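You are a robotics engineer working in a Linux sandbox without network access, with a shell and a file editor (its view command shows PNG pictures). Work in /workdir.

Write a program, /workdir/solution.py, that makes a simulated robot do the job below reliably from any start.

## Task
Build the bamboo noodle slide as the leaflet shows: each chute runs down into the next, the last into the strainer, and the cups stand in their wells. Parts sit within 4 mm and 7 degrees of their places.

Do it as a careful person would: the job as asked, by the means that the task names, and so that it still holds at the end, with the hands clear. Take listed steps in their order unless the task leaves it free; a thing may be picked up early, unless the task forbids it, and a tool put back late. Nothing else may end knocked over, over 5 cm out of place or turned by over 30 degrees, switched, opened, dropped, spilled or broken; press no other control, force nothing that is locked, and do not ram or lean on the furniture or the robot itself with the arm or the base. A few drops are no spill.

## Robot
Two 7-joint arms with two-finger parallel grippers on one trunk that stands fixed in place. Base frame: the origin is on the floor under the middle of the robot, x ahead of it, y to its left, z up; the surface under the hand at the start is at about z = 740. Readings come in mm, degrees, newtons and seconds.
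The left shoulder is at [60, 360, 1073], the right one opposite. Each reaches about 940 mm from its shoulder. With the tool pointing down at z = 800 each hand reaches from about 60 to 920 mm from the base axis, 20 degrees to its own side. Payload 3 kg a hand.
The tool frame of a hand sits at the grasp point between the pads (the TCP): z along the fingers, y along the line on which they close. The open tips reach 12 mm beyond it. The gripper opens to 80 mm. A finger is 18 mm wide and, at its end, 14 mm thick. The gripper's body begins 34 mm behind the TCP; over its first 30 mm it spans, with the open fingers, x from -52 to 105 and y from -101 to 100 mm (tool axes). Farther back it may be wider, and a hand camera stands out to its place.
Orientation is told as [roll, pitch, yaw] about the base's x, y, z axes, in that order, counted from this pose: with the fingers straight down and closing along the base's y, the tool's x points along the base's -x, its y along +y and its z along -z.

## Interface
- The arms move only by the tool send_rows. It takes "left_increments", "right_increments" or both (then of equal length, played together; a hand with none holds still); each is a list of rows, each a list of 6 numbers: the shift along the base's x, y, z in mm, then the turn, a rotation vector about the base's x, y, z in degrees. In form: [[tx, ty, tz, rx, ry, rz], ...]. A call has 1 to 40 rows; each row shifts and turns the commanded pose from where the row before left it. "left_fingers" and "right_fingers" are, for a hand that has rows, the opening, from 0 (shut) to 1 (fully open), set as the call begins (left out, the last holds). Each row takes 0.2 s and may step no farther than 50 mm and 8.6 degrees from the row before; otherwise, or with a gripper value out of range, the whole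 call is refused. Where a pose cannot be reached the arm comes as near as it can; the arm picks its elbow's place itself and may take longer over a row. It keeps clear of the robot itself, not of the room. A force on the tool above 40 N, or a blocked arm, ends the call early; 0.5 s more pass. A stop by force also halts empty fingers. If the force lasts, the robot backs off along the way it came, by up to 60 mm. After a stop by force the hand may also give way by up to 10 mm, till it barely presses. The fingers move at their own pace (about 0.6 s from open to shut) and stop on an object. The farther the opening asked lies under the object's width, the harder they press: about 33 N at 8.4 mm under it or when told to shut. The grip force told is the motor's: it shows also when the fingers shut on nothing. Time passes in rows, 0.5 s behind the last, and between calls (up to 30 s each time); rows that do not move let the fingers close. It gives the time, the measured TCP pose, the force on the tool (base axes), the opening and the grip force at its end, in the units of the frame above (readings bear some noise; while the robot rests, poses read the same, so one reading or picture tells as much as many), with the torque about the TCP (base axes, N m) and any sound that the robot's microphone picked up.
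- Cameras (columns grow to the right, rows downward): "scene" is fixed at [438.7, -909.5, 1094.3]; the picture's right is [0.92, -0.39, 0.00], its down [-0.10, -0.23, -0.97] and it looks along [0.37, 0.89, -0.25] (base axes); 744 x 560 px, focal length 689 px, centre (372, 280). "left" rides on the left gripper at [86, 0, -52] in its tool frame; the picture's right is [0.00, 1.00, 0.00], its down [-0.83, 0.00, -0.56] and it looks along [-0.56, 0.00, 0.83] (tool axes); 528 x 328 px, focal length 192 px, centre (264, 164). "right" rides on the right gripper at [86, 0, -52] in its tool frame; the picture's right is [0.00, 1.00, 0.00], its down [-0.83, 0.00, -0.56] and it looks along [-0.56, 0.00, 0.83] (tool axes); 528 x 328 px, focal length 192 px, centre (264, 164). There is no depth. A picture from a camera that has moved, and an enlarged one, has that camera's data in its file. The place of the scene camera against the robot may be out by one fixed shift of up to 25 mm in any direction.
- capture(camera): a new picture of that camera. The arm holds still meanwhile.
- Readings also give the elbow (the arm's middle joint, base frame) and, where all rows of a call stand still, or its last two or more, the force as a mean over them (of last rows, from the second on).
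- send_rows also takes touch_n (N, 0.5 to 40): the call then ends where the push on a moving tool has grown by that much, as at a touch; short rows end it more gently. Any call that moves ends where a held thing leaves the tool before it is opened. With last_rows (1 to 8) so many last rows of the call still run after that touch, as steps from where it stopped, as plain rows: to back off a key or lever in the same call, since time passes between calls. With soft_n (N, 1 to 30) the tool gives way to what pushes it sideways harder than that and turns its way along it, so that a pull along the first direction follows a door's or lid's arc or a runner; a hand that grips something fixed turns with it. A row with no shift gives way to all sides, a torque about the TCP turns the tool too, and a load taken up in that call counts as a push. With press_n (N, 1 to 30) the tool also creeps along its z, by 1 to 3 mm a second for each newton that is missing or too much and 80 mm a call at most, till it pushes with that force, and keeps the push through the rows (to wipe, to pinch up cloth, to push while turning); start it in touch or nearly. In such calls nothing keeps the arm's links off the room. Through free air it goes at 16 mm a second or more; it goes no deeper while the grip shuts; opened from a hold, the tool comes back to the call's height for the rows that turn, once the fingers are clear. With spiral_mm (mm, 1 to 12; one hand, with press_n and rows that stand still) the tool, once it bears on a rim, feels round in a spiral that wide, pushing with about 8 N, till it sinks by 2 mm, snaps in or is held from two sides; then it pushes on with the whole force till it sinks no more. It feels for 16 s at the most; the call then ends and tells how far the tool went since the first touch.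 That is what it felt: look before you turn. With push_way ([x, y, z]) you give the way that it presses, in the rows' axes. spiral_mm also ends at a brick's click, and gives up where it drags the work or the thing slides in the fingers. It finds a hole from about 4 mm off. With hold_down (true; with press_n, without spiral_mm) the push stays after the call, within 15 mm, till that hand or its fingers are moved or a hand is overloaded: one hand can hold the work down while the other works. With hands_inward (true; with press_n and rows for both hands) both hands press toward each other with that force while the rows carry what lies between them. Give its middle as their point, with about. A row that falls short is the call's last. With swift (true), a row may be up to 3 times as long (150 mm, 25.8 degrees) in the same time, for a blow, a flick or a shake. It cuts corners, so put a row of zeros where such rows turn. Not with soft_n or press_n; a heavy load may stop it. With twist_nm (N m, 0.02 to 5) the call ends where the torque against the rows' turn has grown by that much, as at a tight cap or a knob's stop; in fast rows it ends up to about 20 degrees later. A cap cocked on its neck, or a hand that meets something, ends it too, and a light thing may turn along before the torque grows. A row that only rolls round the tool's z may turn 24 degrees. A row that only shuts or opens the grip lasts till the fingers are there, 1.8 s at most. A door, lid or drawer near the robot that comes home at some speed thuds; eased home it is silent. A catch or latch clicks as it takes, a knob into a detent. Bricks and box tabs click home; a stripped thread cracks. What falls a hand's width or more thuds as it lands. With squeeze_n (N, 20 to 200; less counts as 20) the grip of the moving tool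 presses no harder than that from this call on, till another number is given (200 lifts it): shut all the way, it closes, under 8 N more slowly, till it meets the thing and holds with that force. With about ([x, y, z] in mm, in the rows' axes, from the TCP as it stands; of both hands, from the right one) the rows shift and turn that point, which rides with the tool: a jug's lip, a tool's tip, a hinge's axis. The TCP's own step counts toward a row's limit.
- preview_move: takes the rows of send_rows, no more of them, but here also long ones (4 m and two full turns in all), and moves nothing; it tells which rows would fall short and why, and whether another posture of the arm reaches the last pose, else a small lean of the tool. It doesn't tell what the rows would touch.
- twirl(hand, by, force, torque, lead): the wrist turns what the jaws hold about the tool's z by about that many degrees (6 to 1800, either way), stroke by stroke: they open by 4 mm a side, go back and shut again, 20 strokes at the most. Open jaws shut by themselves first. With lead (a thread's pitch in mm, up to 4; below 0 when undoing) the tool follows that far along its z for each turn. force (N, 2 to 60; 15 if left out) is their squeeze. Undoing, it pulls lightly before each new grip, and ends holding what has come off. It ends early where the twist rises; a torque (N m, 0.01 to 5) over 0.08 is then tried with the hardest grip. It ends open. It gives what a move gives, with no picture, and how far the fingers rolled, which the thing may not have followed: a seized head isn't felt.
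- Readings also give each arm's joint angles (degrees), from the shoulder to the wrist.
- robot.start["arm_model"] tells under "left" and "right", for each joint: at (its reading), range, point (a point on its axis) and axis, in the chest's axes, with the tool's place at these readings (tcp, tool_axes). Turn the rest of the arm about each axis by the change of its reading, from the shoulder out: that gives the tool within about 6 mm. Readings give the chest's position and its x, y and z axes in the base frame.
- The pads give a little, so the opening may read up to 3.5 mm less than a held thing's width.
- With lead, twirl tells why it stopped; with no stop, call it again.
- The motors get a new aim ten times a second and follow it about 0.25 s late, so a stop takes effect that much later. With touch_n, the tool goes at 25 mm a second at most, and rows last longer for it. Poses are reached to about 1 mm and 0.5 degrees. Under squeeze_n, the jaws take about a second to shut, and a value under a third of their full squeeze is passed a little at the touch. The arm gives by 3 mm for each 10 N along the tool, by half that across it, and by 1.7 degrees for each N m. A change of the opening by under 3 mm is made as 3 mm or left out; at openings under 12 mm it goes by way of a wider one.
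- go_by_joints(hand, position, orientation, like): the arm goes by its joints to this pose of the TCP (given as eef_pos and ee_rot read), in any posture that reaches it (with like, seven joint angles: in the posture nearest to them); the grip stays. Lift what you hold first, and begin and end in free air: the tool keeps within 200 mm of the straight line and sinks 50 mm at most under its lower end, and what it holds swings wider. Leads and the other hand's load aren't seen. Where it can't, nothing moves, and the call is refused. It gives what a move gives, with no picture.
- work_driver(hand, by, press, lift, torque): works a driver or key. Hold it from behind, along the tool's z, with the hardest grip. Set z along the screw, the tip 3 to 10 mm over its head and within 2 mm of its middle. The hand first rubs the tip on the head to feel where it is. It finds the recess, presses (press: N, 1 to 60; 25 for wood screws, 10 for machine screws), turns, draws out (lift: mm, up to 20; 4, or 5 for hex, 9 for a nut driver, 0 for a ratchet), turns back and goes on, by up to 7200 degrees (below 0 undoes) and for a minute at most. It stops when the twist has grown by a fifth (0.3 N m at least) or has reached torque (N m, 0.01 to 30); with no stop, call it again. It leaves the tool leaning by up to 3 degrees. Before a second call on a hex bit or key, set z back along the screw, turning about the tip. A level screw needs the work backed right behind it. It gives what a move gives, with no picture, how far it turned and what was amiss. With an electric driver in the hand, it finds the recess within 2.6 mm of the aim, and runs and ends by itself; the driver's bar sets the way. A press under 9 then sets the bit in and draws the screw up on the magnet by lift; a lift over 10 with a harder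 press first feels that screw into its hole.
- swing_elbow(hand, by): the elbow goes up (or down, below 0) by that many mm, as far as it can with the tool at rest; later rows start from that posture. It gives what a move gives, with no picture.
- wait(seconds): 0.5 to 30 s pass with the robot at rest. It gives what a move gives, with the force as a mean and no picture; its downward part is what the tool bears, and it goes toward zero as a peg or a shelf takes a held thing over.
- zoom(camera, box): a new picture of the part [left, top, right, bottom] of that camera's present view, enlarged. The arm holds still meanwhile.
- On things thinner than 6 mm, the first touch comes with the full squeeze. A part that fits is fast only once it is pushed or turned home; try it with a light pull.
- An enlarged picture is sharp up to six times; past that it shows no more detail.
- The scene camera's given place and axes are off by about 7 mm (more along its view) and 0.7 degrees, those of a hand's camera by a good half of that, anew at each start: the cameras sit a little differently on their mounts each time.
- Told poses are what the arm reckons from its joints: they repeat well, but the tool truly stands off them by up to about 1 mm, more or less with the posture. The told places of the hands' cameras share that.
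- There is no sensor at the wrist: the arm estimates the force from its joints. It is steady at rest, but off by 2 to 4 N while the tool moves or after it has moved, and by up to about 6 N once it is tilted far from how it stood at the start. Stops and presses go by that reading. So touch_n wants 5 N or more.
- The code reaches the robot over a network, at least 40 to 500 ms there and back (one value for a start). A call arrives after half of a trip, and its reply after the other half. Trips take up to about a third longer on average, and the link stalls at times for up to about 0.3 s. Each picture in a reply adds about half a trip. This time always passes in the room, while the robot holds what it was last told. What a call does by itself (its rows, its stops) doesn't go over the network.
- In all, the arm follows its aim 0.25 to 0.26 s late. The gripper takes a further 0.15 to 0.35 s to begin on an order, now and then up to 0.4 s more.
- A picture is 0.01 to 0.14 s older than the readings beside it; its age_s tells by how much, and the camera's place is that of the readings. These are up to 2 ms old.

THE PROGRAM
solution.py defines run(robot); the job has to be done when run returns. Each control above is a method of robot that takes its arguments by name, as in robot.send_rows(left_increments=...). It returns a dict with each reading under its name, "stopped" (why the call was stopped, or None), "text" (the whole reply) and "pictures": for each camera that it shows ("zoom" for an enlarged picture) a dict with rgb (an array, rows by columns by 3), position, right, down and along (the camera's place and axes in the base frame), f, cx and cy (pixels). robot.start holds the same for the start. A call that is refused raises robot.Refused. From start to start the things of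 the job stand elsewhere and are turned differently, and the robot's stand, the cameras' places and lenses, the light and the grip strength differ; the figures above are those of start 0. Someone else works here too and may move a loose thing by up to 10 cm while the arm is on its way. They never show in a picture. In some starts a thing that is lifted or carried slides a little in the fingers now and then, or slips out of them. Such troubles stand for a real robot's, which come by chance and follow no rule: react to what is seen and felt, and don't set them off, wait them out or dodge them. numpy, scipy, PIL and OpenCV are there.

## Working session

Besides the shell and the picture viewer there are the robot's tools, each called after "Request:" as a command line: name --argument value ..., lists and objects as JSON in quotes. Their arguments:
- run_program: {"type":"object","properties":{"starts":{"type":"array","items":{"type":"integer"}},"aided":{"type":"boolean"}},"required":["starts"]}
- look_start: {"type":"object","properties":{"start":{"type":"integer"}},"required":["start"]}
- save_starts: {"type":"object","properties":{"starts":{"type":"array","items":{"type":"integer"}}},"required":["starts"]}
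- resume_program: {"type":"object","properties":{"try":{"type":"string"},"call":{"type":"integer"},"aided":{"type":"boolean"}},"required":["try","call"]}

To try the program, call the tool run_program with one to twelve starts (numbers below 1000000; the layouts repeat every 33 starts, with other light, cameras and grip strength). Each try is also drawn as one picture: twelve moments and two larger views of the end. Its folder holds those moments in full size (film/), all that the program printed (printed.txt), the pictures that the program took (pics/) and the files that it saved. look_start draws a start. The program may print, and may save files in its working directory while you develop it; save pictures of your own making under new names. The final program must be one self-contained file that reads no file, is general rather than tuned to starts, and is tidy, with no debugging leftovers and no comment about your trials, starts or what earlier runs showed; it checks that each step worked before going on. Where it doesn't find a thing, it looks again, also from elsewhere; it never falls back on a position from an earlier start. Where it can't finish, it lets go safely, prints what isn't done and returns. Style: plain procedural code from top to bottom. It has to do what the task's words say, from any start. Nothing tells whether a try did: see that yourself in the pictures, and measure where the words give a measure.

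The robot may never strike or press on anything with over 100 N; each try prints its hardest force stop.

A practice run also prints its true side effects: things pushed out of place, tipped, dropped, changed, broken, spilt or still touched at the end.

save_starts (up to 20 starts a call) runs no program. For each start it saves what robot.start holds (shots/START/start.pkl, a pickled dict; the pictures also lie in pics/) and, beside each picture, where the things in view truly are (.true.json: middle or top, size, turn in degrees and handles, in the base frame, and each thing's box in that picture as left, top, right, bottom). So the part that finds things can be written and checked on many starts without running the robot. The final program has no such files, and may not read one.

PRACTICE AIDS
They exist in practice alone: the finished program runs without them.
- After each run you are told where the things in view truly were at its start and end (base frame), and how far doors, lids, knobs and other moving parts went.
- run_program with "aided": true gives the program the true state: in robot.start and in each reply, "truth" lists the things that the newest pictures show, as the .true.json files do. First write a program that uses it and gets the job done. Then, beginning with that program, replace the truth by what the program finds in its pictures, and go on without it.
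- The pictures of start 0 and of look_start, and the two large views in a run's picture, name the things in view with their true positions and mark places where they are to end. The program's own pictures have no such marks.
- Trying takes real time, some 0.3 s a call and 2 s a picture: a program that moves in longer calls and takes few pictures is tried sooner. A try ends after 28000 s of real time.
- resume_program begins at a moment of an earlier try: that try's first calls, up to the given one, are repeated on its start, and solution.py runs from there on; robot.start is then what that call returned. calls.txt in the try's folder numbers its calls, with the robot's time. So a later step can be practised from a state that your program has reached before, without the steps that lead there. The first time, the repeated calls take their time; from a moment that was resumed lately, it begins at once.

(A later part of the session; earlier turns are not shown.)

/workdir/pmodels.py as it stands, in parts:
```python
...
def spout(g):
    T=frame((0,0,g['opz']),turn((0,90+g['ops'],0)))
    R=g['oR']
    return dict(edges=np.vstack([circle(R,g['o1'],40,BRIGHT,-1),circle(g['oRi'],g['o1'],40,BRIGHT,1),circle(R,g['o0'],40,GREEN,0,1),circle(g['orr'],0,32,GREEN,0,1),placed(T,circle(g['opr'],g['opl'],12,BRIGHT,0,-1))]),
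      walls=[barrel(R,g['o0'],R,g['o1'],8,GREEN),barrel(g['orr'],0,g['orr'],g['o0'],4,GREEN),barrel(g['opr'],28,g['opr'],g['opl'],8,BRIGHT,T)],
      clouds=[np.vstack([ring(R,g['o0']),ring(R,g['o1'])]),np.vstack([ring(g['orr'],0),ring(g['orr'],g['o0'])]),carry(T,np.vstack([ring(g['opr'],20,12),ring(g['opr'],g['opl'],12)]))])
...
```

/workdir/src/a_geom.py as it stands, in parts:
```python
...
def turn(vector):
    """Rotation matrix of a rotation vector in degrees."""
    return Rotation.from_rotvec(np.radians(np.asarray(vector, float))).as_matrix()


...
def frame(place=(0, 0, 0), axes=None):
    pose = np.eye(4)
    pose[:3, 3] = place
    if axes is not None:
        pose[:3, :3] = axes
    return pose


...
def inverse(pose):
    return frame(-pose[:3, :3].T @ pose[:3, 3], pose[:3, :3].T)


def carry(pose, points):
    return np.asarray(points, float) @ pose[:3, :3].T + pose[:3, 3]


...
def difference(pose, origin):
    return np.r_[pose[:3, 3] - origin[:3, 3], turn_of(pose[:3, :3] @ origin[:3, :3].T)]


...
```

View /tmp/m2.png

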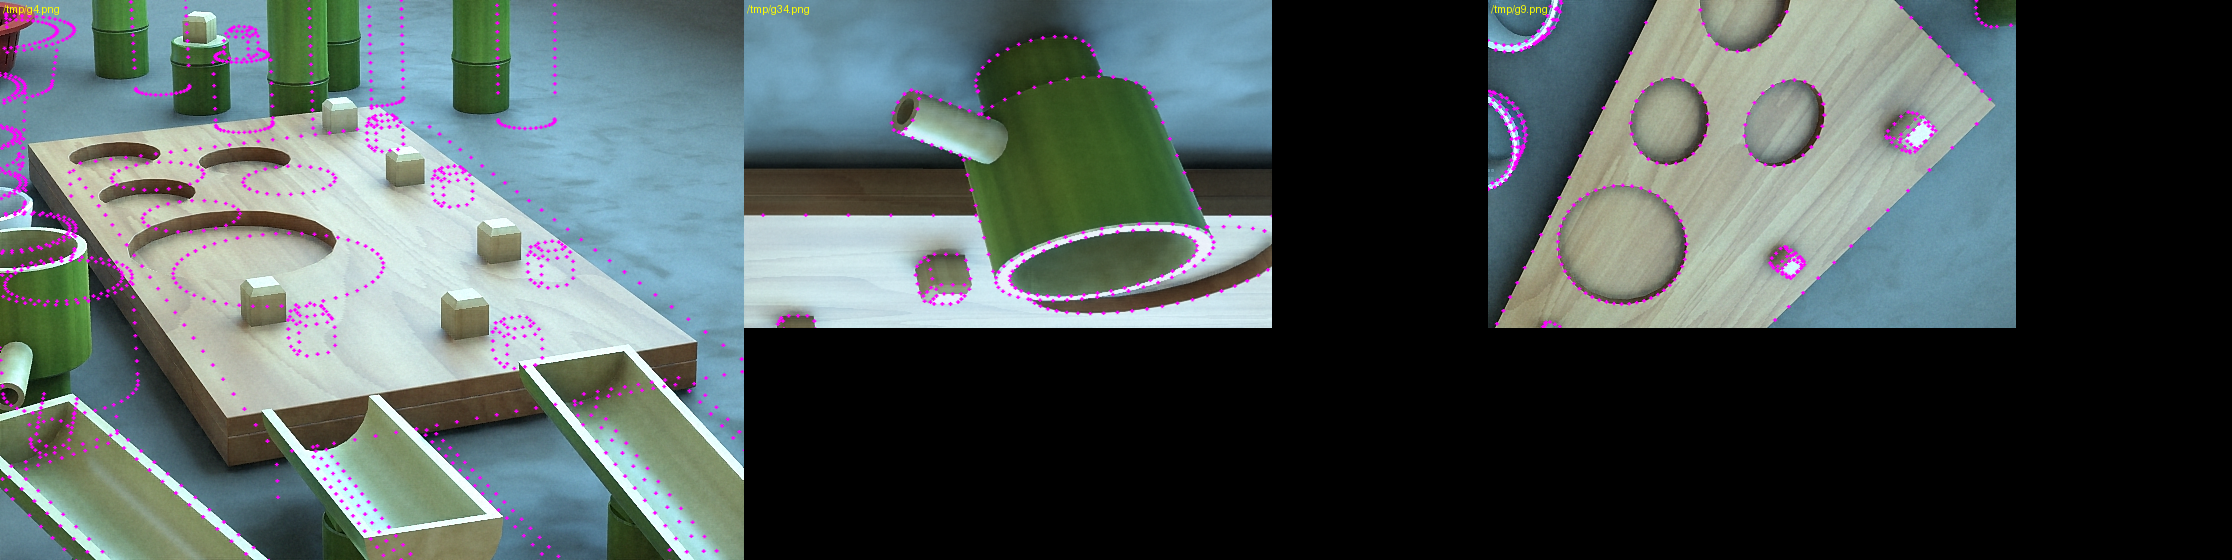

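```bash
cd /workdir
cat > ex/base2.py <<'E'
import numpy as np, pickle, time
from scipy.spatial import ConvexHull
from scipy.spatial.transform import Rotation
E
cat src/a_geom.py >> ex/base2.py
cat >> ex/base2.py <<'E'
R0=np.diag([-1.,1,-1])
LOG=[]; CMD={}
class S: pass
def P(q): return frame(q[:3],turn((q[4],-q[3],0))@turn((0,0,q[5]))@R0)   # x,y,z,leanx,leany,spin
def meas(h): return frame(S.r[h+'_eef_pos'],Rotation.from_euler('xyz',S.r[h+'_ee_rot'],degrees=True).as_matrix()@R0)
def init(robot):
    S.r=robot.start; S.robot=robot
    for h in ('left','right'): CMD[h]=np.r_[S.r[h+'_eef_pos'],0,0,0.]
def go(step=40,quiet=False,opt={},**tg):
    n=1
    for h,q in tg.items():
        d=np.array(q,float)-CMD[h]; n=max(n,int(np.ceil(max(np.linalg.norm(d[:3])/step,np.linalg.norm(d[3:])/7.5))))
    rows={}
    for h,q in tg.items():
        ps=[P(CMD[h]+(np.array(q,float)-CMD[h])*k/n) for k in range(n+1)]
        rows[h]=[difference(b,a).tolist() for a,b in zip(ps,ps[1:])]; CMD[h]=np.array(q,float)
    for i in range(0,n,40):
        S.r=r=S.robot.send_rows(**{h+'_increments':v[i:i+40] for h,v in rows.items()},**opt)
    for h in tg:
        if not quiet: print(h[0],CMD[h].round(1).tolist(),'err',difference(meas(h),P(CMD[h])).round(1).tolist(),r['stopped'],'F',r[h+'_force'],'o',r[h+'_opening'],'t',r['time'])
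    return r
def resync(h):
    CMD[h][:3]=S.r[h+'_eef_pos']
def fingers(h,mm,n=1,**kw):
    S.r=r=S.robot.send_rows(**{h+'_increments':[[0]*6]*n,h+'_fingers':mm/80},**kw)
    print(h[0],'fingers',mm,r[h+'_opening'],r[h+'_grasp_force'],r[h+'_force'],r[h+'_moment'],r['time'],'err',difference(meas(h),P(CMD[h])).round(1).tolist())
def snap(h,tag,box=None):
    r=S.robot.capture(camera=h) if box is None else S.robot.zoom(camera=h,box=[float(b) for b in box])
    LOG.append((tag,dict(r,camera=h),dict((k,v) for k,v in S.r.items() if k!='pictures')))
    return r
def zoom_at(h,Pw,rad,tag):
    if h=='scene': c=S.robot.start['pictures']['scene']; C=frame(c['position'],np.c_[c['right'],c['down'],c['along']]); f=c['f']; W,H=744,560
    else: C=meas(h)@frame((86,0,-52),np.c_[(0,1,0),(-.827,0,-.563),(-.563,0,.827)]); f=192.2; W,H=528,328
    q=carry(inverse(C),Pw); u,v=q[:2]/q[2]*f+[W/2,H/2]; s=min(f*rad/q[2],H/2); a=s*W/H
    u=np.clip(u,a,W-a); v=np.clip(v,s,H-s)
    return snap(h,tag,[u-a,v-s,u+a,v+s])
def dump():
    pickle.dump(LOG,open('log.pkl','wb'))
E
cat > ex/e3.py <<'E'
def run(robot):
    init(robot); t=time.time()
    B=[t for t in robot.start['truth'] if 'board' in t['name']][0]['centre']
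    l,r=CMD['left'].copy(),CMD['right'].copy(); l[2]=r[2]=1070
    go(left=l,right=r)
    for l,r in [((700,330,1060,0,0,0),(640,-330,1040,0,0,0)),((590,90,1060,0,0,35),(700,-330,1020,0,0,80)),((720,270,1060,0,-15,-75),(600,-110,1020,0,0,-25)),((760,200,1060,30,-5,-170),(760,-220,1000,30,5,170))]:
        go(left=l,right=r)
        for h in ('left','right'):
            snap(h,'wide'); zoom_at(h,B,130,'board')
    go(left=(450,450,1100,0,0,0),right=(450,-450,1100,0,0,0))
    snap('scene','wide'); zoom_at('scene',B,130,'board')
    print(time.time()-t)
    dump()
E
cat ex/base2.py ex/e3.py > solution.py
```

```text
(no output)
```

Request:
run_program --starts '[1,2,5,8,10,11,12,14]' --aided true

```text
start 1: the program ran to its end; ended at 23 s after 24 calls; force stops 0; side effects: none; picture: runs/006_start1/film.png
truly, at the start (base frame, mm): noodle slide board middle [794.0, -16.0, 759.0], turned -91.0 degrees; shortest bamboo post middle [720.0, 252.0, 769.0], turned -85.0 degrees; short bamboo post middle [760.0, 313.0, 790.0], turned -129.0 degrees; medium bamboo post middle [828.0, 227.0, 812.0], turned -85.0 degrees; tall bamboo post middle [851.0, 369.0, 833.0], turned -64.0 degrees; tallest bamboo post middle [865.0, 292.0, 855.0], turned -78.0 degrees; bamboo chute middle [605.0, -284.0, 765.0], turned -92.0 degrees; bamboo chute middle [692.0, -307.0, 765.0], turned 92.0 degrees; bamboo chute middle [766.0, -353.0, 765.0], turned -90.0 degrees; bamboo chute middle [860.0, -329.0, 765.0], turned 85.0 degrees; bamboo water spout middle [615.0, -143.0, 773.0], turned -101.0 degrees; wooden tub middle [625.0, 250.0, 762.0], turned -88.0 degrees; red strainer middle [704.0, 451.0, 765.0], turned -118.0 degrees; dipping cup middle [635.0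, 131.0, 764.0], turned -108.0 degrees; dipping cup middle [584.0, 43.0, 764.0], turned -74.0 degrees; dipping cup middle [602.0, -44.0, 764.0], turned -78.0 degrees
truly, at the end (base frame, mm): noodle slide board middle [794.0, -16.0, 759.0], turned -91.0 degrees; shortest bamboo post middle [720.0, 252.0, 769.0], turned -85.0 degrees; short bamboo post middle [760.0, 313.0, 790.0], turned -129.0 degrees; medium bamboo post middle [828.0, 227.0, 812.0], turned -85.0 degrees; tall bamboo post middle [851.0, 369.0, 833.0], turned -64.0 degrees; tallest bamboo post middle [865.0, 292.0, 855.0], turned -78.0 degrees; bamboo chute middle [605.0, -284.0, 765.0], turned -92.0 degrees; bamboo chute middle [692.0, -307.0, 765.0], turned 92.0 degrees; bamboo chute middle [766.0, -353.0, 765.0], turned -90.0 degrees; bamboo chute middle [860.0, -329.0, 765.0], turned 85.0 degrees; bamboo water spout middle [615.0, -143.0, 773.0], turned -101.0 degrees; wooden tub middle [625.0, 250.0, 762.0], turned -88.0 degrees; red strainer middle [704.0, 451.0, 765.0], turned -118.0 degrees; dipping cup middle [635.0, 131.0, 764.0], turned -108.0 degrees; dipping cup middle [584.0, 43.0, 764.0], turned -74.0 degrees; dipping cup middle [602.0, -44.0, 764.0], turned -78.0 degrees
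l [636.7, 268.9, 1070.0, 0.0, 0.0, 0.0] err [-0.2, -0.1, 0.0, -0.1, 0.0, -0.1] None F [-0.2, -0.2, -2.1] o 80.0 t 1.0
r [496.6, -186.1, 1070.0, 0.0, 0.0, 0.0] err [0.2, -0.4, -0.1, -0.1, 0.0, 0.0] None F [0.4, 0.9, 0.9] o 80.0 t 1.0
l [700.0, 330.0, 1060.0, 0.0, 0.0, 0.0] err [-0.1, 0.6, -0.1, -0.1, 0.1, -0.1] None F [-0.4, -1.8, 0.5] o 80.0 t 2.7
r [640.0, -330.0, 1040.0, 0.0, 0.0, 0.0] err [0.8, -0.4, 0.5, 0.1, 0.1, 0.1] None F [-3.2, 2.3, 2.1] o 80.0 t 2.7
l [590.0, 90.0, 1060.0, 0.0, 0.0, 35.0] err [-0.2, 0.7, -0.6, -0.1, -0.1, 0.0] None F [0.6, 0.3, 0.3] o 80.0 t 6.0
r [700.0, -330.0, 1020.0, 0.0, 0.0, 80.0] err [0.2, 0.1, 0.2, -0.0, -0.2, 0.2] None F [0.4, 0.8, 2.6] o 80.0 t 6.0
l [720.0, 270.0, 1060.0, 0.0, -15.0, -75.0] err [0.0, 0.4, -0.2, 0.1, -0.1, -0.2] None F [-0.3, -1.7, -1.3] o 80.0 t 10.1
r [600.0, -110.0, 1020.0, 0.0, 0.0, -25.0] err [-0.3, 1.0, 0.3, -0.0, -0.1, -0.0] None F [0.2, -0.7, 2.9] o 80.0 t 10.1
l [760.0, 200.0, 1060.0, 30.0, -5.0, -170.0] err [0.2, 0.0, -0.2, -0.1, -0.0, 0.0] None F [-1.4, -0.5, 1.3] o 80.0 t 16.5
r [760.0, -220.0, 1000.0, 30.0, 5.0, 170.0] err [-0.6, 0.2, 1.4, -0.2, -0.1, 0.0] None F [-0.8, 3.1, 1.7] o 80.0 t 16.5
l [450.0, 450.0, 1100.0, 0.0, 0.0, 0.0] err [0.7, -0.3, 0.3, -0.1, -0.0, 0.2] None F [-0.4, -2.5, 0.0] o 80.0 t 22.4
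r [450.0, -450.0, 1100.0, 0.0, 0.0, 0.0] err [-0.4, -1.0, 2.1, 0.1, -0.2, 0.1] None F [-0.2, 0.9, 1.9] o 80.0 t 22.4
37.32691526412964

start 2: the program ran to its end; ended at 25 s after 24 calls; force stops 0; side effects: none; picture: runs/006_start2/film.png
truly, at the start (base frame, mm): noodle slide board middle [781.0, -2.0, 759.0], turned -91.0 degrees; shortest bamboo post middle [747.0, 231.0, 769.0], turned -104.0 degrees; short bamboo post middle [753.0, 295.0, 790.0], turned -93.0 degrees; medium bamboo post middle [846.0, 242.0, 812.0], turned -76.0 degrees; tall bamboo post middle [723.0, 383.0, 833.0], turned -53.0 degrees; tallest bamboo post middle [901.0, 242.0, 855.0], turned -82.0 degrees; bamboo chute middle [586.0, -356.0, 765.0], turned -83.0 degrees; bamboo chute middle [672.0, -304.0, 765.0], turned 85.0 degrees; bamboo chute middle [740.0, -311.0, 765.0], turned -91.0 degrees; bamboo chute middle [944.0, -206.0, 765.0], turned 91.0 degrees; bamboo water spout middle [592.0, -135.0, 773.0], turned -97.0 degrees; wooden tub middle [635.0, 266.0, 762.0], turned -95.0 degrees; red strainer middle [608.0, 417.0, 765.0], turned -89.0 degrees; dipping cup middle [587.0, 158.0, 764.0], turned -109.0 degrees; dipping cup middle [609.0, 39.0, 764.0], turned -94.0 degrees; dipping cup middle [592.0, -37.0, 764.0], turned -81.0 degrees
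truly, at the end (base frame, mm): noodle slide board middle [781.0, -2.0, 759.0], turned -91.0 degrees; shortest bamboo post middle [747.0, 231.0, 769.0], turned -104.0 degrees; short bamboo post middle [753.0, 295.0, 790.0], turned -93.0 degrees; medium bamboo post middle [846.0, 242.0, 812.0], turned -76.0 degrees; tall bamboo post middle [723.0, 383.0, 833.0], turned -53.0 degrees; tallest bamboo post middle [901.0, 242.0, 855.0], turned -82.0 degrees; bamboo chute middle [586.0, -356.0, 765.0], turned -83.0 degrees; bamboo chute middle [672.0, -304.0, 765.0], turned 85.0 degrees; bamboo chute middle [740.0, -311.0, 765.0], turned -91.0 degrees; bamboo chute middle [944.0, -206.0, 765.0], turned 91.0 degrees; bamboo water spout middle [592.0, -135.0, 773.0], turned -97.0 degrees; wooden tub middle [635.0, 266.0, 762.0], turned -95.0 degrees; red strainer middle [608.0, 417.0, 765.0], turned -89.0 degrees; dipping cup middle [587.0, 158.0, 764.0], turned -109.0 degrees; dipping cup middle [609.0, 39.0, 764.0], turned -94.0 degrees; dipping cup middle [592.0, -37.0, 764.0], turned -81.0 degrees
l [567.3, 273.7, 1070.0, 0.0, 0.0, 0.0] err [-0.9, -0.4, 0.2, 0.0, 0.0, 0.0] None F [-0.8, 0.1, -2.2] o 80.0 t 1.2
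r [547.9, -290.7, 1070.0, 0.0, 0.0, 0.0] err [-0.3, 0.2, 0.6, 0.0, -0.1, 0.0] None F [0.2, 1.1, -1.7] o 80.0 t 1.2
l [700.0, 330.0, 1060.0, 0.0, 0.0, 0.0] err [-0.7, 0.3, 0.9, 0.0, 0.0, 0.0] None F [0.5, 0.0, -1.1] o 80.0 t 3.3
r [640.0, -330.0, 1040.0, 0.0, 0.0, 0.0] err [-0.4, 0.2, 0.0, -0.1, -0.1, -0.0] None F [0.5, 1.6, -0.7] o 80.0 t 3.3
l [590.0, 90.0, 1060.0, 0.0, 0.0, 35.0] err [-0.1, 0.3, -0.3, -0.1, 0.0, 0.0] None F [-1.5, 0.3, 0.5] o 80.0 t 7.5
r [700.0, -330.0, 1020.0, 0.0, 0.0, 80.0] err [-0.3, 0.3, 0.5, -0.1, 0.1, -0.2] None F [0.1, 1.9, -0.6] o 80.0 t 7.5
l [720.0, 270.0, 1060.0, 0.0, -15.0, -75.0] err [0.8, 0.1, -0.2, 0.1, 0.1, -0.1] None F [-0.6, -1.0, -2.5] o 80.0 t 12.5
r [600.0, -110.0, 1020.0, 0.0, 0.0, -25.0] err [0.5, 0.1, 0.8, -0.1, -0.0, -0.1] None F [-0.5, 0.8, 1.1] o 80.0 t 12.5
l [760.0, 200.0, 1060.0, 30.0, -5.0, -170.0] err [1.2, 0.3, -0.2, 0.0, 0.1, -0.1] None F [-1.2, -0.2, 0.5] o 80.0 t 19.2
r [760.0, -220.0, 1000.0, 30.0, 5.0, 170.0] err [-0.1, -0.7, 1.5, 0.0, 0.0, 0.0] None F [-0.2, 1.2, -0.9] o 80.0 t 19.2
l [450.0, 450.0, 1100.0, 0.0, 0.0, 0.0] err [0.9, 0.2, 0.4, -0.2, -0.2, 0.1] None F [0.8, 0.5, -2.1] o 80.0 t 25.1
r [450.0, -450.0, 1100.0, 0.0, 0.0, 0.0] err [-0.3, -1.5, 2.2, -0.1, 0.1, -0.3] None F [0.8, 1.7, 0.6] o 80.0 t 25.1
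41.1602303981781

start 5: the program ran to its end; ended at 27 s after 24 calls; force stops 0; side effects: none; picture: runs/006_start5/film.png
truly, at the start (base frame, mm): noodle slide board middle [798.0, -5.0, 759.0], turned -94.0 degrees; shortest bamboo post middle [731.0, 225.0, 769.0], turned -97.0 degrees; short bamboo post middle [784.0, 315.0, 790.0], turned -121.0 degrees; medium bamboo post middle [788.0, 246.0, 812.0], turned -93.0 degrees; tall bamboo post middle [844.0, 414.0, 833.0], turned -119.0 degrees; tallest bamboo post middle [878.0, 249.0, 855.0], turned -100.0 degrees; bamboo chute middle [594.0, -322.0, 765.0], turned -74.0 degrees; bamboo chute middle [686.0, -308.0, 765.0], turned 91.0 degrees; bamboo chute middle [760.0, -308.0, 765.0], turned -93.0 degrees; bamboo chute middle [828.0, -289.0, 765.0], turned 85.0 degrees; bamboo water spout middle [632.0, -132.0, 773.0], turned -90.0 degrees; wooden tub middle [633.0, 261.0, 762.0], turned -91.0 degrees; red strainer middle [692.0, 393.0, 765.0], turned -86.0 degrees; dipping cup middle [620.0, 152.0, 764.0], turned -97.0 degrees; dipping cup middle [604.0, 56.0, 764.0], turned -94.0 degrees; dipping cup middle [632.0, -35.0, 764.0], turned -87.0 degrees
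truly, at the end (base frame, mm): noodle slide board middle [798.0, -5.0, 759.0], turned -94.0 degrees; shortest bamboo post middle [731.0, 225.0, 769.0], turned -97.0 degrees; short bamboo post middle [784.0, 315.0, 790.0], turned -121.0 degrees; medium bamboo post middle [788.0, 246.0, 812.0], turned -93.0 degrees; tall bamboo post middle [844.0, 414.0, 833.0], turned -119.0 degrees; tallest bamboo post middle [878.0, 249.0, 855.0], turned -100.0 degrees; bamboo chute middle [594.0, -322.0, 765.0], turned -74.0 degrees; bamboo chute middle [686.0, -308.0, 765.0], turned 91.0 degrees; bamboo chute middle [760.0, -308.0, 765.0], turned -93.0 degrees; bamboo chute middle [828.0, -289.0, 765.0], turned 85.0 degrees; bamboo water spout middle [632.0, -132.0, 773.0], turned -90.0 degrees; wooden tub middle [633.0, 261.0, 762.0], turned -91.0 degrees; red strainer middle [692.0, 393.0, 765.0], turned -86.0 degrees; dipping cup middle [620.0, 152.0, 764.0], turned -97.0 degrees; dipping cup middle [604.0, 56.0, 764.0], turned -94.0 degrees; dipping cup middle [632.0, -35.0, 764.0], turned -87.0 degrees
l [584.2, 280.0, 1070.0, 0.0, 0.0, 0.0] err [-0.1, 0.0, -0.3, 0.0, 0.0, 0.0] None F [-0.1, 0.9, 0.5] o 80.0 t 1.0
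r [517.2, -213.1, 1070.0, 0.0, 0.0, 0.0] err [-0.4, 0.0, -0.4, 0.0, -0.1, 0.0] None F [-1.9, 0.4, 0.4] o 80.0 t 1.0
l [700.0, 330.0, 1060.0, 0.0, 0.0, 0.0] err [-0.2, 0.5, 0.3, 0.0, 0.1, 0.0] None F [-1.6, -0.3, -0.6] o 80.0 t 2.8
r [640.0, -330.0, 1040.0, 0.0, 0.0, 0.0] err [0.0, -0.4, 0.0, 0.1, 0.1, 0.1] None F [-1.2, -0.3, 0.3] o 80.0 t 2.8
l [590.0, 90.0, 1060.0, 0.0, 0.0, 35.0] err [0.2, 0.4, -0.2, 0.1, -0.1, 0.1] None F [0.0, -0.3, -0.4] o 80.0 t 7.1
r [700.0, -330.0, 1020.0, 0.0, 0.0, 80.0] err [1.1, 0.0, 0.1, 0.3, 0.0, 0.2] None F [-1.4, 0.8, -0.2] o 80.0 t 7.1
l [720.0, 270.0, 1060.0, 0.0, -15.0, -75.0] err [0.5, 0.1, 0.4, -0.2, -0.1, -0.2] None F [-0.6, -0.9, -0.4] o 80.0 t 12.2
r [600.0, -110.0, 1020.0, 0.0, 0.0, -25.0] err [0.4, 0.4, 0.0, 0.0, 0.1, -0.2] None F [-0.9, -1.0, -0.5] o 80.0 t 12.2
l [760.0, 200.0, 1060.0, 30.0, -5.0, -170.0] err [1.5, 0.0, -0.4, 0.1, 0.2, -0.1] None F [1.9, 0.2, -0.3] o 80.0 t 19.5
r [760.0, -220.0, 1000.0, 30.0, 5.0, 170.0] err [-0.7, 0.1, 1.3, 0.1, -0.0, 0.1] None F [0.1, 1.3, 2.1] o 80.0 t 19.5
l [450.0, 450.0, 1100.0, 0.0, 0.0, 0.0] err [2.1, -0.1, 0.7, -0.1, 0.1, 0.3] None F [0.8, 0.2, -0.1] o 80.0 t 26.3
r [450.0, -450.0, 1100.0, 0.0, 0.0, 0.0] err [-0.2, -0.3, 2.4, 0.1, -0.2, -0.2] None F [-0.8, 1.1, -1.1] o 80.0 t 26.3
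45.09526348114014

start 8: the program ran to its end; ended at 26 s after 24 calls; force stops 0; side effects: none; picture: runs/006_start8/film.png
truly, at the start (base frame, mm): noodle slide board middle [808.0, -4.0, 759.0], turned -95.0 degrees; shortest bamboo post middle [740.0, 233.0, 769.0], turned -95.0 degrees; short bamboo post middle [750.0, 291.0, 790.0], turned -105.0 degrees; medium bamboo post middle [832.0, 248.0, 812.0], turned -115.0 degrees; tall bamboo post middle [794.0, 366.0, 833.0], turned -81.0 degrees; tallest bamboo post middle [897.0, 275.0, 855.0], turned -94.0 degrees; bamboo chute middle [584.0, -297.0, 765.0], turned -90.0 degrees; bamboo chute middle [662.0, -344.0, 765.0], turned 90.0 degrees; bamboo chute middle [759.0, -343.0, 765.0], turned -90.0 degrees; bamboo chute middle [840.0, -318.0, 765.0], turned 96.0 degrees; bamboo water spout middle [594.0, -140.0, 773.0], turned -82.0 degrees; wooden tub middle [623.0, 232.0, 762.0], turned -88.0 degrees; red strainer middle [693.0, 408.0, 765.0], turned -102.0 degrees; dipping cup middle [616.0, 126.0, 764.0], turned -91.0 degrees; dipping cup middle [602.0, 38.0, 764.0], turned -93.0 degrees; dipping cup middle [624.0, -40.0, 764.0], turned -94.0 degrees
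truly, at the end (base frame, mm): noodle slide board middle [808.0, -4.0, 759.0], turned -95.0 degrees; shortest bamboo post middle [740.0, 233.0, 769.0], turned -95.0 degrees; short bamboo post middle [750.0, 291.0, 790.0], turned -105.0 degrees; medium bamboo post middle [832.0, 248.0, 812.0], turned -115.0 degrees; tall bamboo post middle [794.0, 366.0, 833.0], turned -81.0 degrees; tallest bamboo post middle [897.0, 275.0, 855.0], turned -94.0 degrees; bamboo chute middle [584.0, -297.0, 765.0], turned -90.0 degrees; bamboo chute middle [662.0, -344.0, 765.0], turned 90.0 degrees; bamboo chute middle [759.0, -343.0, 765.0], turned -90.0 degrees; bamboo chute middle [840.0, -318.0, 765.0], turned 96.0 degrees; bamboo water spout middle [594.0, -140.0, 773.0], turned -82.0 degrees; wooden tub middle [623.0, 232.0, 762.0], turned -88.0 degrees; red strainer middle [693.0, 408.0, 765.0], turned -102.0 degrees; dipping cup middle [616.0, 126.0, 764.0], turned -91.0 degrees; dipping cup middle [602.0, 38.0, 764.0], turned -93.0 degrees; dipping cup middle [624.0, -40.0, 764.0], turned -94.0 degrees
l [550.1, 193.0, 1070.0, 0.0, 0.0, 0.0] err [0.2, 0.0, -0.1, 0.0, 0.0, 0.0] None F [0.8, 0.2, 0.0] o 80.1 t 1.0
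r [481.7, -215.6, 1070.0, 0.0, 0.0, 0.0] err [-0.3, 0.0, -0.4, 0.0, 0.0, 0.0] None F [1.1, 0.2, -1.8] o 80.1 t 1.0
l [700.0, 330.0, 1060.0, 0.0, 0.0, 0.0] err [0.1, 0.0, 0.0, 0.0, 0.0, 0.0] None F [-0.3, -0.4, 1.3] o 80.1 t 3.6
r [640.0, -330.0, 1040.0, 0.0, 0.0, 0.0] err [-0.9, 0.7, 0.8, 0.0, 0.0, 0.0] None F [-0.1, 0.5, -2.1] o 80.1 t 3.6
l [590.0, 90.0, 1060.0, 0.0, 0.0, 35.0] err [-0.4, 0.3, -0.2, 0.2, 0.0, 0.3] None F [0.0, 1.8, 1.9] o 80.1 t 7.1
r [700.0, -330.0, 1020.0, 0.0, 0.0, 80.0] err [0.0, 0.4, 0.7, 0.2, 0.3, 0.1] None F [0.8, -0.1, 0.4] o 80.1 t 7.1
l [720.0, 270.0, 1060.0, 0.0, -15.0, -75.0] err [0.8, -0.4, -0.1, 0.1, 0.2, 0.1] None F [0.4, 0.4, 0.3] o 80.1 t 12.3
r [600.0, -110.0, 1020.0, 0.0, 0.0, -25.0] err [-0.2, -0.8, -0.4, -0.2, 0.1, 0.1] None F [1.7, 1.4, 0.5] o 80.1 t 12.3
l [760.0, 200.0, 1060.0, 30.0, -5.0, -170.0] err [1.3, -0.4, -0.4, -0.1, 0.2, 0.2] None F [-1.2, -0.9, 0.3] o 80.1 t 19.1
r [760.0, -220.0, 1000.0, 30.0, 5.0, 170.0] err [-0.9, -0.7, 1.4, 0.0, 0.0, 0.1] None F [-1.0, 0.3, -1.5] o 80.1 t 19.1
l [450.0, 450.0, 1100.0, 0.0, 0.0, 0.0] err [1.2, -1.3, 1.1, -0.1, -0.1, -0.2] None F [1.2, -0.2, 1.8] o 80.1 t 25.3
r [450.0, -450.0, 1100.0, 0.0, 0.0, 0.0] err [-0.9, -1.4, 1.8, -0.1, -0.1, -0.3] None F [2.2, 1.8, -0.6] o 80.1 t 25.3
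41.063819885253906

start 10: the program ran to its end; ended at 28 s after 24 calls; force stops 0; side effects: none; picture: runs/006_start10/film.png
truly, at the start (base frame, mm): noodle slide board middle [774.0, -10.0, 759.0], turned -89.0 degrees; shortest bamboo post middle [759.0, 245.0, 769.0], turned -127.0 degrees; short bamboo post middle [821.0, 227.0, 790.0], turned -64.0 degrees; medium bamboo post middle [914.0, 175.0, 812.0], turned -115.0 degrees; tall bamboo post middle [806.0, 375.0, 833.0], turned -121.0 degrees; tallest bamboo post middle [884.0, 284.0, 855.0], turned -97.0 degrees; bamboo chute middle [615.0, -343.0, 765.0], turned -89.0 degrees; bamboo chute middle [688.0, -294.0, 765.0], turned 86.0 degrees; bamboo chute middle [772.0, -304.0, 765.0], turned -93.0 degrees; bamboo chute middle [860.0, -293.0, 765.0], turned 76.0 degrees; bamboo water spout middle [602.0, -162.0, 773.0], turned -93.0 degrees; wooden tub middle [633.0, 263.0, 762.0], turned -93.0 degrees; red strainer middle [678.0, 424.0, 765.0], turned -86.0 degrees; dipping cup middle [616.0, 165.0, 764.0], turned -85.0 degrees; dipping cup middle [599.0, 39.0, 764.0], turned -70.0 degrees; dipping cup middle [619.0, -56.0, 764.0], turned -80.0 degrees
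truly, at the end (base frame, mm): noodle slide board middle [774.0, -10.0, 759.0], turned -89.0 degrees; shortest bamboo post middle [759.0, 245.0, 769.0], turned -127.0 degrees; short bamboo post middle [821.0, 227.0, 790.0], turned -64.0 degrees; medium bamboo post middle [914.0, 175.0, 812.0], turned -115.0 degrees; tall bamboo post middle [806.0, 375.0, 833.0], turned -121.0 degrees; tallest bamboo post middle [884.0, 284.0, 855.0], turned -97.0 degrees; bamboo chute middle [615.0, -343.0, 765.0], turned -89.0 degrees; bamboo chute middle [688.0, -294.0, 765.0], turned 86.0 degrees; bamboo chute middle [772.0, -304.0, 765.0], turned -93.0 degrees; bamboo chute middle [860.0, -293.0, 765.0], turned 76.0 degrees; bamboo water spout middle [602.0, -162.0, 773.0], turned -93.0 degrees; wooden tub middle [633.0, 263.0, 762.0], turned -93.0 degrees; red strainer middle [678.0, 424.0, 765.0], turned -86.0 degrees; dipping cup middle [616.0, 165.0, 764.0], turned -85.0 degrees; dipping cup middle [599.0, 39.0, 764.0], turned -70.0 degrees; dipping cup middle [619.0, -56.0, 764.0], turned -80.0 degrees
l [616.6, 264.2, 1070.0, 0.0, 0.0, 0.0] err [0.0, -0.2, -0.3, 0.1, 0.1, -0.0] None F [1.0, -0.6, 1.1] o 80.1 t 0.9
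r [456.9, -252.6, 1070.0, 0.0, 0.0, 0.0] err [-0.6, -0.4, -0.5, 0.0, 0.0, 0.0] None F [-1.7, 0.0, -1.3] o 80.1 t 0.9
l [700.0, 330.0, 1060.0, 0.0, 0.0, 0.0] err [-0.2, 0.5, 0.0, 0.0, 0.1, 0.0] None F [0.1, -0.1, 1.2] o 80.1 t 2.8
r [640.0, -330.0, 1040.0, 0.0, 0.0, 0.0] err [0.1, -0.2, 0.3, 0.0, 0.1, 0.0] None F [-3.6, -0.2, -2.8] o 80.1 t 2.8
l [590.0, 90.0, 1060.0, 0.0, 0.0, 35.0] err [0.5, 0.6, -0.8, 0.1, -0.2, 0.2] None F [1.4, 2.1, 1.2] o 80.1 t 7.2
r [700.0, -330.0, 1020.0, 0.0, 0.0, 80.0] err [0.6, -0.1, 0.1, -0.2, 0.2, -0.1] None F [-0.8, 0.0, -2.9] o 80.1 t 7.2
l [720.0, 270.0, 1060.0, 0.0, -15.0, -75.0] err [0.6, 0.7, -0.3, -0.0, -0.1, -0.2] None F [0.0, -0.4, 0.4] o 80.1 t 12.5
r [600.0, -110.0, 1020.0, 0.0, 0.0, -25.0] err [-0.3, 0.9, 0.6, -0.2, 0.1, -0.2] None F [-0.6, -0.3, -3.1] o 80.1 t 12.5
l [760.0, 200.0, 1060.0, 30.0, -5.0, -170.0] err [1.1, -0.7, -0.3, -0.0, -0.1, 0.1] None F [1.9, -1.9, 1.5] o 80.1 t 20.1
r [760.0, -220.0, 1000.0, 30.0, 5.0, 170.0] err [-0.7, -0.5, 1.0, 0.1, 0.1, -0.1] None F [-2.7, 0.1, -2.7] o 80.1 t 20.1
l [450.0, 450.0, 1100.0, 0.0, 0.0, 0.0] err [1.2, -0.2, 0.2, 0.1, -0.2, 0.1] None F [1.6, 0.6, 1.3] o 80.1 t 27.1
r [450.0, -450.0, 1100.0, 0.0, 0.0, 0.0] err [-0.3, -0.6, 2.4, 0.0, 0.0, -0.2] None F [-1.2, 0.0, -2.4] o 80.1 t 27.1
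46.72489094734192

start 11: the program ran to its end; ended at 24 s after 24 calls; force stops 0; side effects: none; picture: runs/006_start11/film.png
truly, at the start (base frame, mm): noodle slide board middle [781.0, -11.0, 759.0], turned -87.0 degrees; shortest bamboo post middle [731.0, 236.0, 769.0], turned -93.0 degrees; short bamboo post middle [872.0, 247.0, 790.0], turned -100.0 degrees; medium bamboo post middle [782.0, 251.0, 812.0], turned -94.0 degrees; tall bamboo post middle [709.0, 289.0, 833.0], turned -80.0 degrees; tallest bamboo post middle [933.0, 291.0, 855.0], turned -80.0 degrees; bamboo chute middle [605.0, -311.0, 765.0], turned -82.0 degrees; bamboo chute middle [692.0, -308.0, 765.0], turned 93.0 degrees; bamboo chute middle [768.0, -328.0, 765.0], turned -90.0 degrees; bamboo chute middle [851.0, -332.0, 765.0], turned 105.0 degrees; bamboo water spout middle [605.0, -170.0, 773.0], turned -94.0 degrees; wooden tub middle [602.0, 258.0, 762.0], turned -92.0 degrees; red strainer middle [680.0, 414.0, 765.0], turned -127.0 degrees; dipping cup middle [612.0, 159.0, 764.0], turned -94.0 degrees; dipping cup middle [582.0, 31.0, 764.0], turned -88.0 degrees; dipping cup middle [605.0, -41.0, 764.0], turned -93.0 degrees
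truly, at the end (base frame, mm): noodle slide board middle [781.0, -11.0, 759.0], turned -87.0 degrees; shortest bamboo post middle [731.0, 236.0, 769.0], turned -93.0 degrees; short bamboo post middle [872.0, 247.0, 790.0], turned -100.0 degrees; medium bamboo post middle [782.0, 251.0, 812.0], turned -94.0 degrees; tall bamboo post middle [709.0, 289.0, 833.0], turned -80.0 degrees; tallest bamboo post middle [933.0, 291.0, 855.0], turned -80.0 degrees; bamboo chute middle [605.0, -311.0, 765.0], turned -82.0 degrees; bamboo chute middle [692.0, -308.0, 765.0], turned 93.0 degrees; bamboo chute middle [768.0, -328.0, 765.0], turned -90.0 degrees; bamboo chute middle [851.0, -332.0, 765.0], turned 105.0 degrees; bamboo water spout middle [605.0, -170.0, 773.0], turned -94.0 degrees; wooden tub middle [602.0, 258.0, 762.0], turned -92.0 degrees; red strainer middle [680.0, 414.0, 765.0], turned -127.0 degrees; dipping cup middle [612.0, 159.0, 764.0], turned -94.0 degrees; dipping cup middle [582.0, 31.0, 764.0], turned -88.0 degrees; dipping cup middle [605.0, -41.0, 764.0], turned -93.0 degrees
l [601.8, 212.2, 1070.0, 0.0, 0.0, 0.0] err [-0.1, 0.4, 0.2, 0.0, 0.0, 0.0] None F [2.1, 0.5, -2.1] o 80.1 t 1.0
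r [527.9, -213.8, 1070.0, 0.0, 0.0, 0.0] err [0.1, 0.4, 0.3, 0.0, 0.0, 0.0] None F [0.5, 0.9, -0.8] o 80.1 t 1.0
l [700.0, 330.0, 1060.0, 0.0, 0.0, 0.0] err [0.1, 0.1, 0.2, 0.0, 0.1, 0.0] None F [0.3, 0.0, -2.2] o 80.1 t 2.7
r [640.0, -330.0, 1040.0, 0.0, 0.0, 0.0] err [0.0, 0.4, -0.3, 0.0, 0.1, 0.0] None F [-0.5, 1.7, -0.4] o 80.1 t 2.7
l [590.0, 90.0, 1060.0, 0.0, 0.0, 35.0] err [-0.4, 0.7, -0.2, 0.0, 0.0, 0.0] None F [0.7, 2.0, -1.2] o 80.1 t 6.2
r [700.0, -330.0, 1020.0, 0.0, 0.0, 80.0] err [0.3, 0.4, 0.6, -0.2, 0.2, -0.1] None F [0.0, 0.9, -0.1] o 80.1 t 6.2
l [720.0, 270.0, 1060.0, 0.0, -15.0, -75.0] err [0.1, 0.7, 0.7, 0.1, 0.1, -0.2] None F [0.1, -0.8, 0.1] o 80.1 t 10.4
r [600.0, -110.0, 1020.0, 0.0, 0.0, -25.0] err [-0.5, 1.2, 0.4, -0.1, -0.2, 0.0] None F [-0.6, -0.1, 1.4] o 80.1 t 10.4
l [760.0, 200.0, 1060.0, 30.0, -5.0, -170.0] err [1.1, 0.8, 0.5, 0.1, 0.1, 0.2] None F [-0.3, -1.2, 0.4] o 80.1 t 17.7
r [760.0, -220.0, 1000.0, 30.0, 5.0, 170.0] err [-1.0, 0.0, 1.0, -0.0, 0.2, -0.1] None F [-0.5, 2.0, 1.8] o 80.1 t 17.7
l [450.0, 450.0, 1100.0, 0.0, 0.0, 0.0] err [0.9, 0.0, 1.3, 0.0, -0.1, 0.2] None F [-0.7, 0.4, -1.0] o 80.1 t 23.6
r [450.0, -450.0, 1100.0, 0.0, 0.0, 0.0] err [-0.5, 0.0, 1.5, 0.1, -0.3, -0.2] None F [0.6, 4.5, -0.4] o 80.1 t 23.6
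41.11948776245117

start 12: the program ran to its end; ended at 34 s after 24 calls; force stops 0; side effects: none; picture: runs/006_start12/film.png
truly, at the start (base frame, mm): noodle slide board middle [769.0, -11.0, 759.0], turned -91.0 degrees; shortest bamboo post middle [810.0, 229.0, 769.0], turned -77.0 degrees; short bamboo post middle [730.0, 346.0, 790.0], turned -87.0 degrees; medium bamboo post middle [892.0, 222.0, 812.0], turned -76.0 degrees; tall bamboo post middle [756.0, 403.0, 833.0], turned -90.0 degrees; tallest bamboo post middle [837.0, 293.0, 855.0], turned -93.0 degrees; bamboo chute middle [601.0, -340.0, 765.0], turned -99.0 degrees; bamboo chute middle [682.0, -344.0, 765.0], turned 91.0 degrees; bamboo chute middle [760.0, -332.0, 765.0], turned -90.0 degrees; bamboo chute middle [825.0, -338.0, 765.0], turned 91.0 degrees; bamboo water spout middle [587.0, -120.0, 773.0], turned -94.0 degrees; wooden tub middle [636.0, 251.0, 762.0], turned -88.0 degrees; red strainer middle [627.0, 394.0, 765.0], turned -96.0 degrees; dipping cup middle [604.0, 147.0, 764.0], turned -85.0 degrees; dipping cup middle [615.0, 70.0, 764.0], turned -86.0 degrees; dipping cup middle [604.0, -27.0, 764.0], turned -106.0 degrees
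truly, at the end (base frame, mm): noodle slide board middle [769.0, -11.0, 759.0], turned -91.0 degrees; shortest bamboo post middle [810.0, 229.0, 769.0], turned -77.0 degrees; short bamboo post middle [730.0, 346.0, 790.0], turned -87.0 degrees; medium bamboo post middle [892.0, 222.0, 812.0], turned -76.0 degrees; tall bamboo post middle [756.0, 403.0, 833.0], turned -90.0 degrees; tallest bamboo post middle [837.0, 293.0, 855.0], turned -93.0 degrees; bamboo chute middle [601.0, -340.0, 765.0], turned -99.0 degrees; bamboo chute middle [682.0, -344.0, 765.0], turned 91.0 degrees; bamboo chute middle [760.0, -332.0, 765.0], turned -90.0 degrees; bamboo chute middle [825.0, -338.0, 765.0], turned 91.0 degrees; bamboo water spout middle [587.0, -120.0, 773.0], turned -94.0 degrees; wooden tub middle [636.0, 251.0, 762.0], turned -88.0 degrees; red strainer middle [627.0, 394.0, 765.0], turned -96.0 degrees; dipping cup middle [604.0, 147.0, 764.0], turned -85.0 degrees; dipping cup middle [615.0, 70.0, 764.0], turned -86.0 degrees; dipping cup middle [604.0, -27.0, 764.0], turned -106.0 degrees
l [564.3, 210.9, 1070.0, 0.0, 0.0, 0.0] err [-0.1, 0.0, 0.4, 0.0, 0.0, 0.0] None F [0.6, 0.6, 0.3] o 79.9 t 1.2
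r [478.9, -245.0, 1070.0, 0.0, 0.0, 0.0] err [-0.2, -0.3, -0.2, 0.0, 0.0, 0.0] None F [-1.1, -0.9, 1.9] o 79.9 t 1.2
l [700.0, 330.0, 1060.0, 0.0, 0.0, 0.0] err [-0.7, -1.1, 1.0, 0.0, 0.0, 0.0] None F [0.4, -0.6, 0.5] o 79.9 t 3.8
r [640.0, -330.0, 1040.0, 0.0, 0.0, 0.0] err [-0.2, 0.7, 0.1, 0.0, 0.0, 0.0] None F [-0.7, 0.7, 2.0] o 79.9 t 3.8
l [590.0, 90.0, 1060.0, 0.0, 0.0, 35.0] err [0.2, 0.1, 0.6, 0.2, 0.0, 0.1] None F [1.5, 0.3, 0.8] o 79.9 t 9.9
r [700.0, -330.0, 1020.0, 0.0, 0.0, 80.0] err [1.0, 0.3, 0.0, 0.0, 0.0, 0.0] None F [-1.3, -0.8, 2.3] o 79.9 t 9.9
l [720.0, 270.0, 1060.0, 0.0, -15.0, -75.0] err [0.3, 1.0, 0.2, -0.2, -0.0, -0.0] None F [0.5, 0.1, -0.7] o 79.9 t 16.1
r [600.0, -110.0, 1020.0, 0.0, 0.0, -25.0] err [-0.5, 1.1, -0.6, -0.1, -0.2, -0.1] None F [-1.5, 1.7, 1.0] o 79.9 t 16.1
l [760.0, 200.0, 1060.0, 30.0, -5.0, -170.0] err [1.0, 0.1, 0.3, -0.1, -0.0, 0.0] None F [-1.1, 0.4, 0.8] o 79.9 t 24.6
r [760.0, -220.0, 1000.0, 30.0, 5.0, 170.0] err [-0.7, 0.1, 1.2, -0.0, -0.3, 0.1] None F [-1.7, -0.3, -0.7] o 79.9 t 24.6
l [450.0, 450.0, 1100.0, 0.0, 0.0, 0.0] err [0.6, 0.0, 1.0, 0.1, 0.0, 0.3] None F [1.5, -0.8, -0.8] o 79.9 t 32.5
r [450.0, -450.0, 1100.0, 0.0, 0.0, 0.0] err [0.0, -0.4, 2.0, 0.1, 0.0, 0.1] None F [-1.2, 2.4, 4.2] o 79.9 t 32.5
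46.57027506828308

start 14: the program ran to its end; ended at 28 s after 24 calls; force stops 0; side effects: none; picture: runs/006_start14/film.png
truly, at the start (base frame, mm): noodle slide board middle [786.0, -25.0, 759.0], turned -88.0 degrees; shortest bamboo post middle [721.0, 284.0, 769.0], turned -102.0 degrees; short bamboo post middle [796.0, 307.0, 790.0], turned -110.0 degrees; medium bamboo post middle [782.0, 213.0, 812.0], turned -84.0 degrees; tall bamboo post middle [743.0, 377.0, 833.0], turned -58.0 degrees; tallest bamboo post middle [866.0, 280.0, 855.0], turned -56.0 degrees; bamboo chute middle [607.0, -298.0, 765.0], turned -96.0 degrees; bamboo chute middle [690.0, -325.0, 765.0], turned 93.0 degrees; bamboo chute middle [761.0, -344.0, 765.0], turned -85.0 degrees; bamboo chute middle [845.0, -346.0, 765.0], turned 92.0 degrees; bamboo water spout middle [612.0, -163.0, 773.0], turned -90.0 degrees; wooden tub middle [605.0, 258.0, 762.0], turned -94.0 degrees; red strainer middle [636.0, 391.0, 765.0], turned -94.0 degrees; dipping cup middle [602.0, 153.0, 764.0], turned -69.0 degrees; dipping cup middle [587.0, 71.0, 764.0], turned -90.0 degrees; dipping cup middle [601.0, -59.0, 764.0], turned -90.0 degrees
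truly, at the end (base frame, mm): noodle slide board middle [786.0, -25.0, 759.0], turned -88.0 degrees; shortest bamboo post middle [721.0, 284.0, 769.0], turned -102.0 degrees; short bamboo post middle [796.0, 307.0, 790.0], turned -110.0 degrees; medium bamboo post middle [782.0, 213.0, 812.0], turned -84.0 degrees; tall bamboo post middle [743.0, 377.0, 833.0], turned -58.0 degrees; tallest bamboo post middle [866.0, 280.0, 855.0], turned -56.0 degrees; bamboo chute middle [607.0, -298.0, 765.0], turned -96.0 degrees; bamboo chute middle [690.0, -325.0, 765.0], turned 93.0 degrees; bamboo chute middle [761.0, -344.0, 765.0], turned -85.0 degrees; bamboo chute middle [845.0, -346.0, 765.0], turned 92.0 degrees; bamboo water spout middle [612.0, -163.0, 773.0], turned -90.0 degrees; wooden tub middle [605.0, 258.0, 762.0], turned -94.0 degrees; red strainer middle [636.0, 391.0, 765.0], turned -94.0 degrees; dipping cup middle [602.0, 153.0, 764.0], turned -69.0 degrees; dipping cup middle [587.0, 71.0, 764.0], turned -90.0 degrees; dipping cup middle [601.0, -59.0, 764.0], turned -90.0 degrees
l [376.1, 636.3, 1070.0, 0.0, 0.0, 0.0] err [-0.1, 0.0, 0.2, 0.0, 0.0, -0.1] None F [0.4, 1.3, -0.7] o 80.0 t 1.0
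r [503.5, -289.9, 1070.0, 0.0, 0.0, 0.0] err [0.4, -0.2, -0.1, 0.0, -0.2, 0.0] None F [1.0, 0.2, -0.1] o 80.0 t 1.0
l [700.0, 330.0, 1060.0, 0.0, 0.0, 0.0] err [-0.8, 0.6, 0.8, 0.0, 0.0, -0.1] None F [2.4, -0.1, 1.1] o 80.0 t 4.8
r [640.0, -330.0, 1040.0, 0.0, 0.0, 0.0] err [0.1, 0.5, 0.1, 0.0, -0.2, 0.0] None F [1.3, 0.6, 0.6] o 80.0 t 4.8
l [590.0, 90.0, 1060.0, 0.0, 0.0, 35.0] err [0.4, 0.0, 0.7, -0.0, 0.2, -0.2] None F [-1.4, -0.6, -0.8] o 80.0 t 9.0
r [700.0, -330.0, 1020.0, 0.0, 0.0, 80.0] err [0.3, 1.1, 0.2, 0.1, 0.2, 0.1] None F [1.7, 0.4, 2.2] o 80.0 t 9.0
l [720.0, 270.0, 1060.0, 0.0, -15.0, -75.0] err [0.3, -0.2, 0.9, -0.2, -0.0, -0.2] None F [0.2, -1.1, 1.7] o 80.0 t 13.5
r [600.0, -110.0, 1020.0, 0.0, 0.0, -25.0] err [-0.3, 1.4, 0.0, -0.1, -0.3, -0.2] None F [2.2, -1.3, 0.8] o 80.0 t 13.5
l [760.0, 200.0, 1060.0, 30.0, -5.0, -170.0] err [1.9, 0.0, -0.1, -0.0, 0.3, 0.0] None F [-0.6, -0.6, 1.2] o 80.0 t 20.4
r [760.0, -220.0, 1000.0, 30.0, 5.0, 170.0] err [-0.5, 0.3, 1.7, 0.1, -0.0, -0.0] None F [1.7, 0.6, 1.9] o 80.0 t 20.4
l [450.0, 450.0, 1100.0, 0.0, 0.0, 0.0] err [1.7, -0.1, 1.9, -0.0, -0.3, -0.3] None F [-0.8, 0.1, 0.2] o 80.0 t 27.4
r [450.0, -450.0, 1100.0, 0.0, 0.0, 0.0] err [0.3, -0.2, 2.3, 0.0, 0.0, -0.1] None F [1.7, 0.9, 0.1] o 80.0 t 27.4
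47.45823073387146
```

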